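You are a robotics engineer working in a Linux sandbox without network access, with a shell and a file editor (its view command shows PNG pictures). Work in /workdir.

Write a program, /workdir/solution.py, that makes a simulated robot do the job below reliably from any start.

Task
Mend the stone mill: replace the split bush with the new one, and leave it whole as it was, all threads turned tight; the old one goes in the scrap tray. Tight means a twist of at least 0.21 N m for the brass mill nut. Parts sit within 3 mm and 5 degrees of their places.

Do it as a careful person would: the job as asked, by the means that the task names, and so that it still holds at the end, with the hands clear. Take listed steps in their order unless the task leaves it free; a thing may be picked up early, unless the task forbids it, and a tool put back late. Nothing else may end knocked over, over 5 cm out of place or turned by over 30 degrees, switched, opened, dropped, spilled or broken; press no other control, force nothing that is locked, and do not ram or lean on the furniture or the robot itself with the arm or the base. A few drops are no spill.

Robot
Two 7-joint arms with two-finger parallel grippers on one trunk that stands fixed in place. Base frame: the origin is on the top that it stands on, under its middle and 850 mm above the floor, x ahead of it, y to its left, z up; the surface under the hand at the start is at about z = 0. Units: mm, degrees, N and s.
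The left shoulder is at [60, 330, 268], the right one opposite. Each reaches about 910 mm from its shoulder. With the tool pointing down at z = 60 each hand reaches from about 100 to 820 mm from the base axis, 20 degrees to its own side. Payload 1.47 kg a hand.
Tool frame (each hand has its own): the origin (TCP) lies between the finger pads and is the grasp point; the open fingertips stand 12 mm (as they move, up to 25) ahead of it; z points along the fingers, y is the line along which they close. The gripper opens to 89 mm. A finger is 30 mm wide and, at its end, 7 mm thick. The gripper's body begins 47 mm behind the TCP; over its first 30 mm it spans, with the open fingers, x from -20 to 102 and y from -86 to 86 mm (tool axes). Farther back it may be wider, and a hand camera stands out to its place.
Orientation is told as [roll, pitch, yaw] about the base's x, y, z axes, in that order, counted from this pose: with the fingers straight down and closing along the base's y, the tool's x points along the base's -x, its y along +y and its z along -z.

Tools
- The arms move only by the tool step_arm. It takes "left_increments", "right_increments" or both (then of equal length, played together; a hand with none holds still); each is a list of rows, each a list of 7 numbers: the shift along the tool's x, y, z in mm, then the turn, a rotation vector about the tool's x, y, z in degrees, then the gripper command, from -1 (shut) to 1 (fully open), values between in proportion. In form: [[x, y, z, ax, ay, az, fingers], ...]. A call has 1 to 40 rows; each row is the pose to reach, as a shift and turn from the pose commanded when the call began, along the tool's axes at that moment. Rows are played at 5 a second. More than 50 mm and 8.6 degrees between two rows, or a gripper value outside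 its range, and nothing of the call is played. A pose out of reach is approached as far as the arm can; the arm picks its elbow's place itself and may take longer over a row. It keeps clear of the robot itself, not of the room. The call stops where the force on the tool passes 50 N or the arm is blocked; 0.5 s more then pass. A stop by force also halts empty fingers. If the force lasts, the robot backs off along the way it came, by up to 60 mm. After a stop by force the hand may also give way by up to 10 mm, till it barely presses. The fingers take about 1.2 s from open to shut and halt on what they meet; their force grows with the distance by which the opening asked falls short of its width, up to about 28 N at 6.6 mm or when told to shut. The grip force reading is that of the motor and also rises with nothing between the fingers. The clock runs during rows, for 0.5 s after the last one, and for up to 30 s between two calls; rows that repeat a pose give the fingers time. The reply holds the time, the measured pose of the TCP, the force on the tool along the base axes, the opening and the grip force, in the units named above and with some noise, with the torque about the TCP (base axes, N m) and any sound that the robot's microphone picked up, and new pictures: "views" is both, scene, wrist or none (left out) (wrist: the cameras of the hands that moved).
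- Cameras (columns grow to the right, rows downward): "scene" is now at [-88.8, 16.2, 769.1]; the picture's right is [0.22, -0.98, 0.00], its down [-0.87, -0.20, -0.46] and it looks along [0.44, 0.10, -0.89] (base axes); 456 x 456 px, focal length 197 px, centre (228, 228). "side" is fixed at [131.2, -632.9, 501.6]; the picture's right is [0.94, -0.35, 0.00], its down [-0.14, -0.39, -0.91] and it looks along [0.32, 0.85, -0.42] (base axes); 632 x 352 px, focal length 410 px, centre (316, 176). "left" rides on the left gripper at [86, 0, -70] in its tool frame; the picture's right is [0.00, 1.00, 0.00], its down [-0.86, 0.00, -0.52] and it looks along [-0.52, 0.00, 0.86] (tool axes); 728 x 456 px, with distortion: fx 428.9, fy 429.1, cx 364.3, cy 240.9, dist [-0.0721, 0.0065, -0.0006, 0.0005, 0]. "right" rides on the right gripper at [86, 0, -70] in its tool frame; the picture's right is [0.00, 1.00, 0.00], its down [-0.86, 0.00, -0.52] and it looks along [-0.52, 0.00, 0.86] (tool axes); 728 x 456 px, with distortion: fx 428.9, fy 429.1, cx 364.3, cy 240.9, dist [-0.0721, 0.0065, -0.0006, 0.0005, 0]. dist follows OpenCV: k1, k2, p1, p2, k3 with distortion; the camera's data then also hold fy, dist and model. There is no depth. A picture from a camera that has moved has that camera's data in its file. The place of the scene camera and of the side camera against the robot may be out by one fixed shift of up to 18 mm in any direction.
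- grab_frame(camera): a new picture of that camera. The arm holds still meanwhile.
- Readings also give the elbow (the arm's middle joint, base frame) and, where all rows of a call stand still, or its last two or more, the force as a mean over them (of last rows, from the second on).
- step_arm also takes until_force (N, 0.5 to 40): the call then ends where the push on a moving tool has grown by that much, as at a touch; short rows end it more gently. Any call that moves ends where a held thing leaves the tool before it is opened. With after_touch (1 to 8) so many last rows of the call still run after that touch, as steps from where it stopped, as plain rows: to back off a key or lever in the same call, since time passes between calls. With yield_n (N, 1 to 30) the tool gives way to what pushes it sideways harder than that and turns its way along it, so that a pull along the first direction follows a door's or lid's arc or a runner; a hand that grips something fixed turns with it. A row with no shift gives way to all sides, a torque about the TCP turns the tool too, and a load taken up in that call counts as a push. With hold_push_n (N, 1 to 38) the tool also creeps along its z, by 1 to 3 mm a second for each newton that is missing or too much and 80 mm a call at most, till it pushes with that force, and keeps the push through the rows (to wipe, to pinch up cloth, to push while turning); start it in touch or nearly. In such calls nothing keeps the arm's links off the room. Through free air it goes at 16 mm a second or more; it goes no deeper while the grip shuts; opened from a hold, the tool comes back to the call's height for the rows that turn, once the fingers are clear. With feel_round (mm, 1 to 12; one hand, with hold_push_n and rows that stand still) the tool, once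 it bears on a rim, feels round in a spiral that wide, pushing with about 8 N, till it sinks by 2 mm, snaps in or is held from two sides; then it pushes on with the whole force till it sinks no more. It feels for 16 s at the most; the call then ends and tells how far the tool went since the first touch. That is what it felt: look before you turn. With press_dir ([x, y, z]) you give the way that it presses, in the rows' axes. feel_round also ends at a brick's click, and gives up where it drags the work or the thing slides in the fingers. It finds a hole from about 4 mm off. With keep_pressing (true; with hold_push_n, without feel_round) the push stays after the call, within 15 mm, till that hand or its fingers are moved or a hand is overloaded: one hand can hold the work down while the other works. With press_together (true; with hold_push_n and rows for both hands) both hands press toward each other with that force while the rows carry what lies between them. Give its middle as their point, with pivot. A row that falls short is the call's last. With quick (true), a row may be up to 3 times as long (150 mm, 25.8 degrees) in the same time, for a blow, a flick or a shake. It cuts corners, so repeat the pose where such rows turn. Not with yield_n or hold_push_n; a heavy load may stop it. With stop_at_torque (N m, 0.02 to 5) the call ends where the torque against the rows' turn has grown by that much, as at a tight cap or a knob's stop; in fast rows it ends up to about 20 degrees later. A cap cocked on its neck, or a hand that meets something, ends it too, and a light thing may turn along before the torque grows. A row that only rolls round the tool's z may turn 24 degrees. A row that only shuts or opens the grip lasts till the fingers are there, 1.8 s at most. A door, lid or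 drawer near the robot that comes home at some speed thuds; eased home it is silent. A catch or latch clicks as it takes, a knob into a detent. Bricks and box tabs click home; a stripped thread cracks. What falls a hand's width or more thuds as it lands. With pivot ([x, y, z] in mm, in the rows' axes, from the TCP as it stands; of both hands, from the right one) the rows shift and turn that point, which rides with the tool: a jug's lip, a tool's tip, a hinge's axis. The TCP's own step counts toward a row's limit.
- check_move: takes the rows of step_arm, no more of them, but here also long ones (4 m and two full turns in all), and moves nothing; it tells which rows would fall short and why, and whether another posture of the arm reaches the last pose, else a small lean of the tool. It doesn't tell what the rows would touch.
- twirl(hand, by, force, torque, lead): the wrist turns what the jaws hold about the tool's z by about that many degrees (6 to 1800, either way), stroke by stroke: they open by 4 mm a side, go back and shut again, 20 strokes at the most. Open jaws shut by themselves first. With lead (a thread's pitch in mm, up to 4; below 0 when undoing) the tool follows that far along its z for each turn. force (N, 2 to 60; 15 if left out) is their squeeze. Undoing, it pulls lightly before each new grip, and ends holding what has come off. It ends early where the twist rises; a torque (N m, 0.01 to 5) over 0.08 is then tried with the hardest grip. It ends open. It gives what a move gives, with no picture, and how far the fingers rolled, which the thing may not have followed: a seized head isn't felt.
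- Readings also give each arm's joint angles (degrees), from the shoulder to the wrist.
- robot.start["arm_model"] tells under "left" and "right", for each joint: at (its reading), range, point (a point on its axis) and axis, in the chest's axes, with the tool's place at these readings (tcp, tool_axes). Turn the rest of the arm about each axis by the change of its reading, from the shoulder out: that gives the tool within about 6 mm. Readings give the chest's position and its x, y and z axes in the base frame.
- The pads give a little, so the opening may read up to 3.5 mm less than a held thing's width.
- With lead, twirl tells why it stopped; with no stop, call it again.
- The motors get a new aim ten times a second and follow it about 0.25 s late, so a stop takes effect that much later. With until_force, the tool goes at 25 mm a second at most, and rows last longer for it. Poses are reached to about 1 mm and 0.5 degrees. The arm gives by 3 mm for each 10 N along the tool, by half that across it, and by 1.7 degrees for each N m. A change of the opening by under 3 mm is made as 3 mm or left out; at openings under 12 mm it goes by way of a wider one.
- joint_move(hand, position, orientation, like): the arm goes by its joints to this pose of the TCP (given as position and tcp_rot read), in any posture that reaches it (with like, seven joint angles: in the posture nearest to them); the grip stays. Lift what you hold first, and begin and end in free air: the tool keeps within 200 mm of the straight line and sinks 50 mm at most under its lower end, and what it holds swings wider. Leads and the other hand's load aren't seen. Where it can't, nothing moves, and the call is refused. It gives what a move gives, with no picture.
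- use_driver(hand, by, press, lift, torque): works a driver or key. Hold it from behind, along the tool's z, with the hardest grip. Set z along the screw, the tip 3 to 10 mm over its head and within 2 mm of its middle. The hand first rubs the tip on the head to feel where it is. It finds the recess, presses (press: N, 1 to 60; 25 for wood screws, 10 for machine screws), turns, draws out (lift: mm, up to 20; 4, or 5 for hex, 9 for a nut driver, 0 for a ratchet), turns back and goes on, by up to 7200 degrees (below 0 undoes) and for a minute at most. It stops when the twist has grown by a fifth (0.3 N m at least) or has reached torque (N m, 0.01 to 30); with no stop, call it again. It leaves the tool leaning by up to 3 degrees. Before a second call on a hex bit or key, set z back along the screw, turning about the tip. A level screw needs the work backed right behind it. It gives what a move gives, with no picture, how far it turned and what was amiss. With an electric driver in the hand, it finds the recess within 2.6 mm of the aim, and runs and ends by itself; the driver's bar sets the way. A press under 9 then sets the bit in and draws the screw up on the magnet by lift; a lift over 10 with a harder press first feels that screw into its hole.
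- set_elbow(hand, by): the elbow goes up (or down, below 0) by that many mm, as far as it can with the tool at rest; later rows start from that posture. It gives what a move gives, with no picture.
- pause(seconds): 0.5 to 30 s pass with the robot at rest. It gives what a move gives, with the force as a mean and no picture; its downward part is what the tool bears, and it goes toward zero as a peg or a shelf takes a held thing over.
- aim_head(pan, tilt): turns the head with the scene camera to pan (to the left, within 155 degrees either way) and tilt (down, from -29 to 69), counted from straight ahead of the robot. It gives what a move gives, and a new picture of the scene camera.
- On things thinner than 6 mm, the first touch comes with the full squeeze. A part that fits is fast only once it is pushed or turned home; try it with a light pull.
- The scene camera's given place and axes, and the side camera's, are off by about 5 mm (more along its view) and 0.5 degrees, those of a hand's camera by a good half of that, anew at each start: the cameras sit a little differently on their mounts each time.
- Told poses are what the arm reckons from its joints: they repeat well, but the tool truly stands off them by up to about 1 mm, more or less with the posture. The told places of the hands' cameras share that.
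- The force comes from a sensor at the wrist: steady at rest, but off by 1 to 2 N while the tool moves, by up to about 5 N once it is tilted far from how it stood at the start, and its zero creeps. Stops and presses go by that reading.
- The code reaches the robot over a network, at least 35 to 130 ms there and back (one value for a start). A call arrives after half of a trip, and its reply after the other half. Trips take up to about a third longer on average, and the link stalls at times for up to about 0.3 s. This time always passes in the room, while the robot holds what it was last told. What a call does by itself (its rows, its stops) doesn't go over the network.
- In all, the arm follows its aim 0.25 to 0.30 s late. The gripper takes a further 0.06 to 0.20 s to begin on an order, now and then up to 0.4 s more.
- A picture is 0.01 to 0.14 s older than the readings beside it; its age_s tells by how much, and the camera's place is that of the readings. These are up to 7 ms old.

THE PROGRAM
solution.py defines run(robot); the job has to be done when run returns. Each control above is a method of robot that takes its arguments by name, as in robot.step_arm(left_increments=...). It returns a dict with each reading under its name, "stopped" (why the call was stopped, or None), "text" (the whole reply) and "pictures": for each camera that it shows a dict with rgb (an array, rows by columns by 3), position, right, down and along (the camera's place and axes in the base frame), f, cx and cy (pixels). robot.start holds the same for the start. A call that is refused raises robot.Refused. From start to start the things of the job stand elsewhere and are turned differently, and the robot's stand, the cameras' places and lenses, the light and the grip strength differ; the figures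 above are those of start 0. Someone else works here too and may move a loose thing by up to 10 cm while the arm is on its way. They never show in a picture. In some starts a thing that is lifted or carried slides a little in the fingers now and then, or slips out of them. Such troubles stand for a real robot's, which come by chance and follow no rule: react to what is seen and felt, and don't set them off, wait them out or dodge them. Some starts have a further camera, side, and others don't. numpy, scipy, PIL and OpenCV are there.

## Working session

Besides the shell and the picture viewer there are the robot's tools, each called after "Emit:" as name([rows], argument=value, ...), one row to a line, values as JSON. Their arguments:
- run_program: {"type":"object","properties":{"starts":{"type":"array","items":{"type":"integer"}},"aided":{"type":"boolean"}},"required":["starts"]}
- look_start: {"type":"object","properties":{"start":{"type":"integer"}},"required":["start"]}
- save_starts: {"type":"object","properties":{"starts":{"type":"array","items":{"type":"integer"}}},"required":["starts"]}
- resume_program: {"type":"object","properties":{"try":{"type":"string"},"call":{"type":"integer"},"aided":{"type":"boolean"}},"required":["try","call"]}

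Start 0 reads:
time: 0.0
left_position: [243.4, 686.3, 415.6]
left_tcp_rot: [0.0, 0.0, -0.1]
left_contact_force: [0.1, 0.0, -0.1]
left_torque: [0.01, 0.01, 0.0]
left_finger_gap: 88.8
left_grip_force: 0.1
left_joint angles: [-90.5, -13.9, 23.0, 99.3, 5.4, 93.6, 112.1]
left_elbow: [81.1, 305.9, 564.1]
right_position: [461.6, -34.3, 354.5]
right_tcp_rot: [0.0, 0.0, 0.0]
right_contact_force: [-0.1, 0.1, 0.0]
right_torque: [-0.01, -0.01, 0.0]
right_finger_gap: 88.8
right_grip_force: 0.1
right_joint angles: [27.0, 4.4, 9.9, 91.1, -0.7, 84.6, -143.1]
right_elbow: [122.0, -288.1, 555.9]
chest position: [0.0, -0.1, 268.1]
chest axes: [[1.0, 0.0, 0.0], [0.0, 1.0, 0.0], [0.0, 0.0, 1.0]]
head pan, tilt: [12.8, 62.9]
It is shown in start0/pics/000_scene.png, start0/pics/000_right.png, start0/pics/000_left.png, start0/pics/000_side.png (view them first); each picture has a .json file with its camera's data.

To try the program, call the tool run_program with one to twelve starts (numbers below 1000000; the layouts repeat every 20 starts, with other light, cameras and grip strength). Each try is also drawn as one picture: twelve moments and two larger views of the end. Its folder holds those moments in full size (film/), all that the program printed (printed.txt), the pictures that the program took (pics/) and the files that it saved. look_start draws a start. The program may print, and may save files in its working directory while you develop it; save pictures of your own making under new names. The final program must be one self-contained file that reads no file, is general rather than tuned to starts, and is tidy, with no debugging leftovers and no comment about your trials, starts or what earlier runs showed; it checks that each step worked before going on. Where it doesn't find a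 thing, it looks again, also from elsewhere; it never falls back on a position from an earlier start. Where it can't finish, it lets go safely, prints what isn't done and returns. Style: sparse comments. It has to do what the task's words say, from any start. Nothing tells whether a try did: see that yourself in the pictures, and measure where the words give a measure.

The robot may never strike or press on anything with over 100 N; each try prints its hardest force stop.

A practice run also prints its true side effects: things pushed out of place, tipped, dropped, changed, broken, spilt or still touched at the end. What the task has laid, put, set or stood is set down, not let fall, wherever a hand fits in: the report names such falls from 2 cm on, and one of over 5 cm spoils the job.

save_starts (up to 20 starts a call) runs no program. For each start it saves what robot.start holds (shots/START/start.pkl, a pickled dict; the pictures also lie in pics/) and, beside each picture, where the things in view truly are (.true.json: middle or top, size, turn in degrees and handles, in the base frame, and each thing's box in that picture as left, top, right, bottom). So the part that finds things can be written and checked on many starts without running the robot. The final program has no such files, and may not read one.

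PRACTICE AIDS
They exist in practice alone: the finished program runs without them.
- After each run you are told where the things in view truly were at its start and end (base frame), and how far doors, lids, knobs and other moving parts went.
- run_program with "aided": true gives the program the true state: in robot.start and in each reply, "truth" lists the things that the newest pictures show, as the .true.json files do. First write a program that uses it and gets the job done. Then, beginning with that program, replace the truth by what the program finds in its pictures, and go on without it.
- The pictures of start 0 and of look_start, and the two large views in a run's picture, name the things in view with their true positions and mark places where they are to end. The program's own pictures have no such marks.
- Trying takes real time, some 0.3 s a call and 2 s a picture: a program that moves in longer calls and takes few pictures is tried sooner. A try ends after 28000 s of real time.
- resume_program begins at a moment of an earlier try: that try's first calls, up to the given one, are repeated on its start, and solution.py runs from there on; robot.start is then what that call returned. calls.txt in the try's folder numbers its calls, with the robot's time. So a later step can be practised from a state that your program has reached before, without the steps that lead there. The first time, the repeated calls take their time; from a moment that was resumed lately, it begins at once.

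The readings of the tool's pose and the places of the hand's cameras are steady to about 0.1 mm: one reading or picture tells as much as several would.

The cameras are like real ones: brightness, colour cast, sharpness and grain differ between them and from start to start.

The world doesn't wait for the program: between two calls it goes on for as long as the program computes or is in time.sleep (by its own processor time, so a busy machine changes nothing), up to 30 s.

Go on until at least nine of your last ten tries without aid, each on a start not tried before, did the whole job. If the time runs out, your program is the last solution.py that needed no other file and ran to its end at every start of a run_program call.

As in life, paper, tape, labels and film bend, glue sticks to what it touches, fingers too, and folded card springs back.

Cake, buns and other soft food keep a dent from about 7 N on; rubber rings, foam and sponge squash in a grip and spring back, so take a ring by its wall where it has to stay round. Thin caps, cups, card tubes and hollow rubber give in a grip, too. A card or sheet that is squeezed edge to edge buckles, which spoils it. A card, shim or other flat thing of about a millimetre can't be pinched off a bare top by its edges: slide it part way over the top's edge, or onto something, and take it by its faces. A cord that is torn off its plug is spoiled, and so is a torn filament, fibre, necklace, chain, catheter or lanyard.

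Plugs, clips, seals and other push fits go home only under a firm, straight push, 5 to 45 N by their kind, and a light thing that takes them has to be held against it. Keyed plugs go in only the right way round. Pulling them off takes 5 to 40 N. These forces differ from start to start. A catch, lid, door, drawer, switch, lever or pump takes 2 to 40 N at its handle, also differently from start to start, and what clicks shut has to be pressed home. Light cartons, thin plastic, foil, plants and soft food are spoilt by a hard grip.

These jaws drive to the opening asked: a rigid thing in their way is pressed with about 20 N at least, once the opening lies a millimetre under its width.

```bash
cd /workdir && ls -laR . | head -50 && cat start0/pics/*.json
```

```text
.:
total 16
drwxr-xr-x  4 agent agent 4096 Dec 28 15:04 .
drwxr-xr-x 22 root  root  4096 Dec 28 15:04 ..
drwxr-xr-x  2 agent agent 4096 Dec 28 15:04 pics
drwxr-xr-x  3 agent agent 4096 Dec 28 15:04 start0

./pics:
total 8
drwxr-xr-x 2 agent agent 4096 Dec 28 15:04 .
drwxr-xr-x 4 agent agent 4096 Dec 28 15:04 ..

./start0:
total 12
drwxr-xr-x 3 agent agent 4096 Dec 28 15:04 .
drwxr-xr-x 4 agent agent 4096 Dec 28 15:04 ..
drwxr-xr-x 2 agent agent 4096 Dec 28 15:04 pics

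./start0/pics:
total 1544
drwxr-xr-x 2 agent agent   4096 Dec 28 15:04 .
drwxr-xr-x 3 agent agent   4096 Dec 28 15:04 ..
-rw-r--r-- 1 agent agent    267 Jan  1  1970 000_left.json
-rw-r--r-- 1 agent agent 428369 Jan  1  1970 000_left.png
-rw-r--r-- 1 agent agent    269 Jan  1  1970 000_right.json
-rw-r--r-- 1 agent agent 424182 Jan  1  1970 000_right.png
-rw-r--r-- 1 agent agent    193 Jan  1  1970 000_scene.json
-rw-r--r-- 1 agent agent 361919 Jan  1  1970 000_scene.png
-rw-r--r-- 1 agent agent    194 Jan  1  1970 000_side.json
-rw-r--r-- 1 agent agent 335655 Jan  1  1970 000_side.png
{"position": [157.6, 687.3, 486.0], "right": [0.0015, 1.0, 0.001], "down": [0.8555, -0.0018, 0.5177], "along": [0.5177, 0.0, -0.8555], "f": 428.9, "cx": 364.3, "cy": 240.9, "fy": 429.1, "dist": [-0.0721, 0.0065, -0.0006, 0.0005, 0], "model": "radial", "age_s": 0.043}{"position": [376.1, -35.2, 425.1], "right": [0.0001, 1.0, 0.001], "down": [0.8555, -0.0006, 0.5179], "along": [0.5179, 0.0008, -0.8555], "f": 428.9, "cx": 364.3, "cy": 240.9, "fy": 429.1, "dist": [-0.0721, 0.0065, -0.0006, 0.0005, 0], "model": "radial", "age_s": 0.02}{"position": [-88.8, 16.2, 769.1], "right": [0.2219, -0.9751, 0.0], "down": [-0.868, -0.1975, -0.4556], "along": [0.4442, 0.1011, -0.8902], "f": 196.9, "cx": 228.0, "cy": 228.0, "age_s": 0.035}{"position": [131.2, -632.9, 501.6], "right": [0.9379, -0.3468, 0.0], "down": [-0.1446, -0.391, -0.909], "along": [0.3152, 0.8526, -0.4168], "f": 409.6, "cx": 316.0, "cy": 176.0, "age_s": 0.039}
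```

View /workdir/start0/pics/000_scene.png

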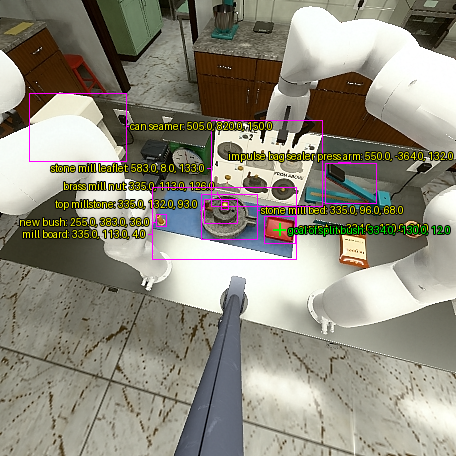

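View /workdir/start0/pics/000_right.png

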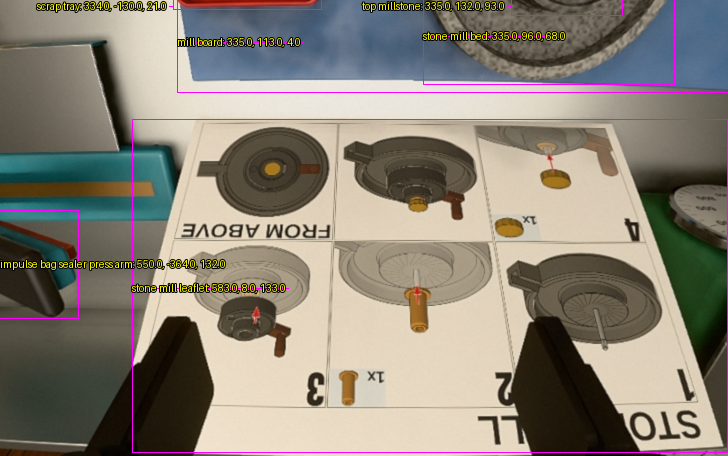

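View /workdir/start0/pics/000_left.png

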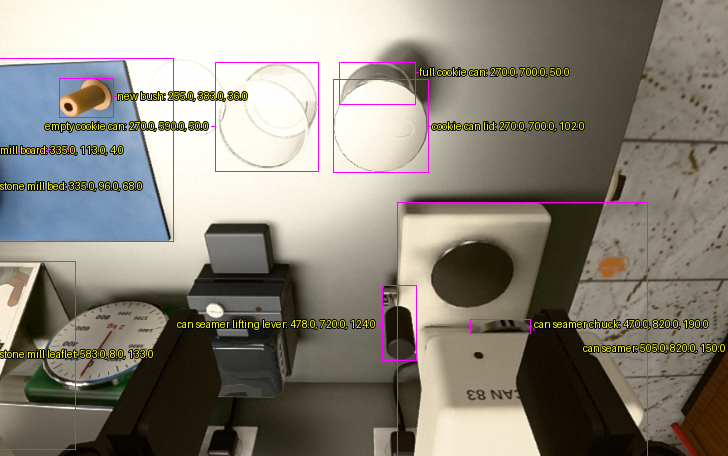

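View /workdir/start0/pics/000_side.png

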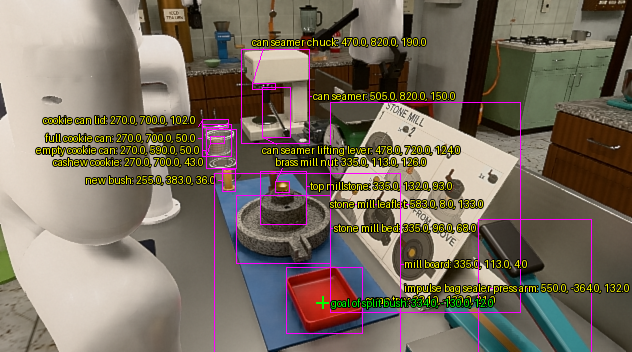

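Emit:
save_starts(starts=[0,1,2,3,4,5,6,7,8,9,10,11,12,13,14,15,16,17,18,19])

```text
shots/0: start.pkl, pics/000_scene.true.json, pics/000_right.true.json, pics/000_left.true.json, pics/000_side.true.json
shots/1: start.pkl, pics/000_scene.true.json, pics/000_right.true.json, pics/000_left.true.json, pics/000_side.true.json
shots/2: start.pkl, pics/000_scene.true.json, pics/000_right.true.json, pics/000_left.true.json, pics/000_side.true.json
shots/3: start.pkl, pics/000_scene.true.json, pics/000_right.true.json, pics/000_left.true.json, pics/000_side.true.json
shots/4: start.pkl, pics/000_scene.true.json, pics/000_right.true.json, pics/000_left.true.json, pics/000_side.true.json
shots/5: start.pkl, pics/000_scene.true.json, pics/000_right.true.json, pics/000_left.true.json, pics/000_side.true.json
shots/6: start.pkl, pics/000_scene.true.json, pics/000_right.true.json, pics/000_left.true.json, pics/000_side.true.json
shots/7: start.pkl, pics/000_scene.true.json, pics/000_right.true.json, pics/000_left.true.json, pics/000_side.true.json
shots/8: start.pkl, pics/000_scene.true.json, pics/000_right.true.json, pics/000_left.true.json, pics/000_side.true.json
shots/9: start.pkl, pics/000_scene.true.json, pics/000_right.true.json, pics/000_left.true.json, pics/000_side.true.json
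shots/10: start.pkl, pics/000_scene.true.json, pics/000_right.true.json, pics/000_left.true.json, pics/000_side.true.json
shots/11: start.pkl, pics/000_scene.true.json, pics/000_right.true.json, pics/000_left.true.json, pics/000_side.true.json
shots/12: start.pkl, pics/000_scene.true.json, pics/000_right.true.json, pics/000_left.true.json, pics/000_side.true.json
shots/13: start.pkl, pics/000_scene.true.json, pics/000_right.true.json, pics/000_left.true.json, pics/000_side.true.json
shots/14: start.pkl, pics/000_scene.true.json, pics/000_right.true.json, pics/000_left.true.json, pics/000_side.true.json
shots/15: start.pkl, pics/000_scene.true.json, pics/000_right.true.json, pics/000_left.true.json, pics/000_side.true.json
shots/16: start.pkl, pics/000_scene.true.json, pics/000_right.true.json, pics/000_left.true.json, pics/000_side.true.json
shots/17: start.pkl, pics/000_scene.true.json, pics/000_right.true.json, pics/000_left.true.json, pics/000_side.true.json
shots/18: start.pkl, pics/000_scene.true.json, pics/000_right.true.json, pics/000_left.true.json, pics/000_side.true.json
shots/19: start.pkl, pics/000_scene.true.json, pics/000_right.true.json, pics/000_left.true.json, pics/000_side.true.json
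```

```bash
cd /workdir && ls shots/0/pics; for c in scene side; do python3 -m json.tool --compact shots/0/pics/000_$c.true.json; echo; done; python3 -c "
import pickle
d=pickle.load(open('shots/0/start.pkl','rb'))
for k,v in d.items():
    if k=='pictures':
        for c,p in v.items(): print(c,{a:(b if a!='rgb' else b.shape) for a,b in p.items()})
    else: print(k,repr(v))
"; nproc; free -g; python3 -c "import cv2,scipy,numpy,sys;print(cv2.__version__,scipy.__version__,numpy.__version__,sys.version)"; pip list 2>/dev/null
```

```text
000_left.json
000_left.png
000_left.true.json
000_right.json
000_right.png
000_right.true.json
000_scene.json
000_scene.png
000_scene.true.json
000_side.json
000_side.png
000_side.true.json
{"time_s":0.0,"things":[{"name":"stone mill bed","centre":[335.0,96.0,68.0],"size":[242.0,208.0,120.0],"yaw":-90.0,"tilt":0,"foot_top_z":[8.0,128.0],"box":[201,194,257,239]},{"name":"new bush","centre":[255.0,383.0,36.0],"size":[34.0,34.0,56.0],"yaw":-90.0,"tilt":0,"foot_top_z":[8.0,64.0],"box":[156,214,166,226]},{"name":"top millstone","centre":[335.0,132.0,93.0],"size":[137.0,100.0,66.0],"yaw":-90.0,"tilt":0,"foot_top_z":[60.0,126.0],"box":[204,199,237,223]},{"name":"brass mill nut","centre":[335.0,113.0,126.0],"size":[30.0,30.0,20.0],"yaw":-90.0,"tilt":0,"foot_top_z":[116.0,135.0],"box":[221,201,228,209]},{"name":"mill scrap","top":[334.0,-130.0,12.0],"size":[114.0,94.0],"yaw":-90.0},{"name":"stone mill leaflet","centre":[583.0,8.0,133.0],"size":[420.0,193.0,265.0],"yaw":-90.0,"tilt":0,"foot_top_z":[0.0,265.0],"box":[211,120,322,206]},{"name":"cookie can lid","centre":[270.0,700.0,102.0],"size":[87.0,87.0,4.0],"yaw":90.0,"tilt":0,"foot_top_z":[100.0,104.0]},{"name":"can seamer chuck","centre":[470.0,820.0,190.0],"moves":"turns","axis":[0.0,0.0,1.0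],"pivot":[470.0,820.0,190.0],"now":-0.0,"shut_open":[0.0,360.0]},{"name":"cashew cookie","centre":[270.0,700.0,43.0],"size":[48.0,48.0,9.0],"yaw":90.0,"tilt":0,"foot_top_z":[39.0,48.0]},{"name":"scrap tray","centre":[334.0,-130.0,21.0],"size":[120.0,100.0,25.0],"yaw":-90.0,"tilt":0,"foot_top_z":[8.0,33.0],"box":[264,216,295,243]},{"name":"can seamer lifting lever","centre":[478.0,720.0,124.0],"handles":[[454.0,720.0,175.0]],"moves":"turns","axis":[0.0,-1.0,0.0],"pivot":[520.0,720.0,35.0],"now":0.0,"shut_open":[0.0,50.0]},{"name":"full cookie can","centre":[270.0,700.0,50.0],"size":[80.0,84.0,100.0],"yaw":90.0,"tilt":0,"foot_top_z":[0.0,100.0]},{"name":"empty cookie can","centre":[270.0,590.0,50.0],"size":[80.0,84.0,100.0],"yaw":90.0,"tilt":0,"foot_top_z":[0.0,100.0]},{"name":"mill board","centre":[335.0,113.0,4.0],"size":[620.0,230.0,8.0],"yaw":-90.0,"tilt":0,"foot_top_z":[0.0,8.0],"box":[152,187,296,259]},{"name":"can seamer","centre":[505.0,820.0,150.0],"size":[180.0,230.0,300.0],"yaw":-90.0,"tilt":0,"foot_top_z":[0.0,300.0],"box":[29,93,126,161]},{"name":"impulse bag sealer press arm","centre":[550.0,-364.0,132.0],"handles":[[550.0,-293.0,181.0]],"moves":"turns","axis":[-1.0,0.0,0.0],"pivot":[550.0,-535.0,60.0],"now":-24.0,"shut_open":[-24.0,0.0],"box":[325,163,376,203]}]}

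{"time_s":0.0,"things":[{"name":"stone mill bed","centre":[335.0,96.0,68.0],"size":[242.0,208.0,120.0],"yaw":-90.0,"tilt":0,"foot_top_z":[8.0,128.0],"box":[236,195,330,263]},{"name":"new bush","centre":[255.0,383.0,36.0],"size":[34.0,34.0,56.0],"yaw":-90.0,"tilt":0,"foot_top_z":[8.0,64.0],"box":[222,169,235,191]},{"name":"top millstone","centre":[335.0,132.0,93.0],"size":[137.0,100.0,66.0],"yaw":-90.0,"tilt":0,"foot_top_z":[60.0,126.0],"box":[260,171,306,224]},{"name":"brass mill nut","centre":[335.0,113.0,126.0],"size":[30.0,30.0,20.0],"yaw":-90.0,"tilt":0,"foot_top_z":[116.0,135.0],"box":[275,181,289,192]},{"name":"mill scrap","top":[334.0,-130.0,12.0],"size":[114.0,94.0],"yaw":-90.0},{"name":"stone mill leaflet","centre":[583.0,8.0,133.0],"size":[420.0,193.0,265.0],"yaw":-90.0,"tilt":0,"foot_top_z":[0.0,265.0],"box":[330,102,520,312]},{"name":"cookie can lid","centre":[270.0,700.0,102.0],"size":[87.0,87.0,4.0],"yaw":90.0,"tilt":0,"foot_top_z":[100.0,104.0],"box":[202,119,228,127]},{"name":"can seamer chuck","centre":[470.0,820.0,190.0],"moves":"turns","axis":[0.0,0.0,1.0],"pivot":[470.0,820.0,190.0],"now":-0.0,"shut_open":[0.0,360.0],"box":[252,83,275,89]},{"name":"cashew cookie","centre":[270.0,700.0,43.0],"size":[48.0,48.0,9.0],"yaw":90.0,"tilt":0,"foot_top_z":[39.0,48.0],"box":[210,136,224,143]},{"name":"scrap tray","centre":[334.0,-130.0,21.0],"size":[120.0,100.0,25.0],"yaw":-90.0,"tilt":0,"foot_top_z":[8.0,33.0],"box":[286,267,362,333]},{"name":"can seamer lifting lever","centre":[478.0,720.0,124.0],"handles":[[454.0,720.0,175.0]],"moves":"turns","axis":[0.0,-1.0,0.0],"pivot":[520.0,720.0,35.0],"now":0.0,"shut_open":[0.0,50.0],"box":[262,87,290,137]},{"name":"full cookie can","centre":[270.0,700.0,50.0],"size":[80.0,84.0,100.0],"yaw":90.0,"tilt":0,"foot_top_z":[0.0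,100.0],"box":[202,124,231,156]},{"name":"empty cookie can","centre":[270.0,590.0,50.0],"size":[80.0,84.0,100.0],"yaw":90.0,"tilt":0,"foot_top_z":[0.0,100.0],"box":[206,129,236,168]},{"name":"mill board","centre":[335.0,113.0,4.0],"size":[620.0,230.0,8.0],"yaw":-90.0,"tilt":0,"foot_top_z":[0.0,8.0],"box":[214,173,400,352]},{"name":"can seamer","centre":[505.0,820.0,150.0],"size":[180.0,230.0,300.0],"yaw":-90.0,"tilt":0,"foot_top_z":[0.0,300.0],"box":[241,49,309,143]},{"name":"impulse bag sealer press arm","centre":[550.0,-364.0,132.0],"handles":[[550.0,-293.0,181.0]],"moves":"turns","axis":[-1.0,0.0,0.0],"pivot":[550.0,-535.0,60.0],"now":-24.0,"shut_open":[-24.0,0.0],"box":[478,219,591,352]}]}

stopped None
text 'time: 0.0\nleft_position: [243.4, 686.3, 415.6]\nleft_tcp_rot: [0.0, 0.0, -0.1]\nleft_contact_force: [0.1, 0.0, -0.1]\nleft_torque: [0.01, 0.01, 0.0]\nleft_finger_gap: 88.8\nleft_grip_force: 0.1\nleft_joint angles: [-90.5, -13.9, 23.0, 99.3, 5.4, 93.6, 112.1]\nleft_elbow: [81.1, 305.9, 564.1]\nright_position: [461.6, -34.3, 354.5]\nright_tcp_rot: [0.0, 0.0, 0.0]\nright_contact_force: [-0.1, 0.1, 0.0]\nright_torque: [-0.01, -0.01, 0.0]\nright_finger_gap: 88.8\nright_grip_force: 0.1\nright_joint angles: [27.0, 4.4, 9.9, 91.1, -0.7, 84.6, -143.1]\nright_elbow: [122.0, -288.1, 555.9]\nchest position: [0.0, -0.1, 268.1]\nchest axes: [[1.0, 0.0, 0.0], [0.0, 1.0, 0.0], [0.0, 0.0, 1.0]]\nhead pan, tilt: [12.8, 62.9]'
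time 0.0
left_position [243.4, 686.3, 415.6]
left_tcp_rot [0.0, 0.0, -0.1]
left_contact_force [0.1, 0.0, -0.1]
left_torque [0.01, 0.01, 0.0]
left_finger_gap 88.8
left_grip_force 0.1
left_joint angles [-90.5, -13.9, 23.0, 99.3, 5.4, 93.6, 112.1]
left_elbow [81.1, 305.9, 564.1]
right_position [461.6, -34.3, 354.5]
right_tcp_rot [0.0, 0.0, 0.0]
right_contact_force [-0.1, 0.1, 0.0]
right_torque [-0.01, -0.01, 0.0]
right_finger_gap 88.8
right_grip_force 0.1
right_joint angles [27.0, 4.4, 9.9, 91.1, -0.7, 84.6, -143.1]
right_elbow [122.0, -288.1, 555.9]
chest position [0.0, -0.1, 268.1]
chest axes [[1.0, 0.0, 0.0], [0.0, 1.0, 0.0], [0.0, 0.0, 1.0]]
head pan, tilt [12.8, 62.9]
scene {'position': array([-88.8,  16.2, 769.1]), 'right': array([ 0.2219, -0.9751,  0.    ]), 'down': array([-0.868 , -0.1975, -0.4556]), 'along': array([ 0.4442,  0.1011, -0.8902]), 'f': 196.9, 'cx': 228.0, 'cy': 228.0, 'age_s': 0.035, 'rgb': (456, 456, 3)}
right {'position': array([376.1, -35.2, 425.1]), 'right': array([1.e-04, 1.e+00, 1.e-03]), 'down': array([ 8.555e-01, -6.000e-04,  5.179e-01]), 'along': array([ 5.179e-01,  8.000e-04, -8.555e-01]), 'f': 428.9, 'cx': 364.3, 'cy': 240.9, 'fy': 429.1, 'dist': array([-0.0721,  0.0065, -0.0006,  0.0005,  0.    ]), 'model': 'radial', 'age_s': 0.02, 'rgb': (456, 728, 3)}
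left {'position': array([157.6, 687.3, 486. ]), 'right': array([0.0015, 1.    , 0.001 ]), 'down': array([ 0.8555, -0.0018,  0.5177]), 'along': array([ 0.5177,  0.    , -0.8555]), 'f': 428.9, 'cx': 364.3, 'cy': 240.9, 'fy': 429.1, 'dist': array([-0.0721,  0.0065, -0.0006,  0.0005,  0.    ]), 'model': 'radial', 'age_s': 0.043, 'rgb': (456, 728, 3)}
side {'position': array([ 131.2, -632.9,  501.6]), 'right': array([ 0.9379, -0.3468,  0.    ]), 'down': array([-0.1446, -0.391 , -0.909 ]), 'along': array([ 0.3152,  0.8526, -0.4168]), 'f': 409.6, 'cx': 316.0, 'cy': 176.0, 'age_s': 0.039, 'rgb': (352, 632, 3)}
arm_model {'left': {'at': [-90.55, -13.95, 22.99, 99.27, 5.38, 93.58, 112.09], 'range': [[-175.0, 175.0], [-116.0, 118.0], [-175.0, 175.0], [-3.0, 181.0], [-175.0, 175.0], [-95.0, 178.0], [-175.0, 175.0]], 'point': [[60.0, 330.0, 0.0], [60.0, 330.0, 0.0], [60.7, 259.4, 284.4], [80.7, 306.5, 296.0], [214.7, 615.8, 394.5], [214.7, 615.8, 394.5], [243.3, 686.2, 297.6]], 'axis': [[0.0, 0.0, -1.0], [-1.0, -0.0096, 0.0], [-0.0023, 0.241, -0.9705], [-0.9242, 0.3702, 0.0941], [-0.3766, -0.9242, -0.0627], [-0.9261, 0.3773, 0.0005], [0.0004, -0.0004, 1.0]], 'slides': [False, False, False, False, False, False, False], 'tcp': [243.3, 686.3, 147.8], 'tool_axes': [[-1.0, 0.0014, 0.0004], [0.0014, 1.0, 0.0004], [-0.0004, 0.0004, -1.0]]}, 'right': {'at': [27.01, 4.36, 9.86, 91.07, -0.74, 84.63, -143.08], 'range': [[-175.0, 175.0], [-116.0, 118.0], [-175.0, 175.0], [-3.0, 181.0], [-175.0, 175.0], [-95.0, 178.0], [-175.0, 175.0]], 'point': [[60.0, -330.0, 0.0], [60.0, -330.0, 0.0], [79.8, -319.9, 292.2], [121.7, -288.4, 288.3], [400.8, -80.1, 333.4], [400.8, -80.1, 333.4], [461.5, -34.4, 236.4]], 'axis': [[0.0, 0.0, 1.0], [-0.4542, 0.8909, 0.0], [0.0677, 0.0345, 0.9971], [-0.5996, 0.8002, 0.013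], [0.796, 0.598, -0.0935], [-0.6006, 0.7996, 0.0001], [-0.0001, 0.0001, -1.0]], 'slides': [False, False, False, False, False, False, False], 'tcp': [461.5, -34.4, 86.6], 'tool_axes': [[-1.0, 0.0002, 0.0001], [0.0002, 1.0, 0.0001], [-0.0001, 0.0001, -1.0]]}}
2
               total        used        free      shared  buff/cache   available
Mem:               3           0           3           0           0           3
Swap:              0           0           0
4.12.0 1.16.1 2.3.5 3.13.15 (main, Aug  5 2026, 12:25:43) [GCC 15.3.0]
```

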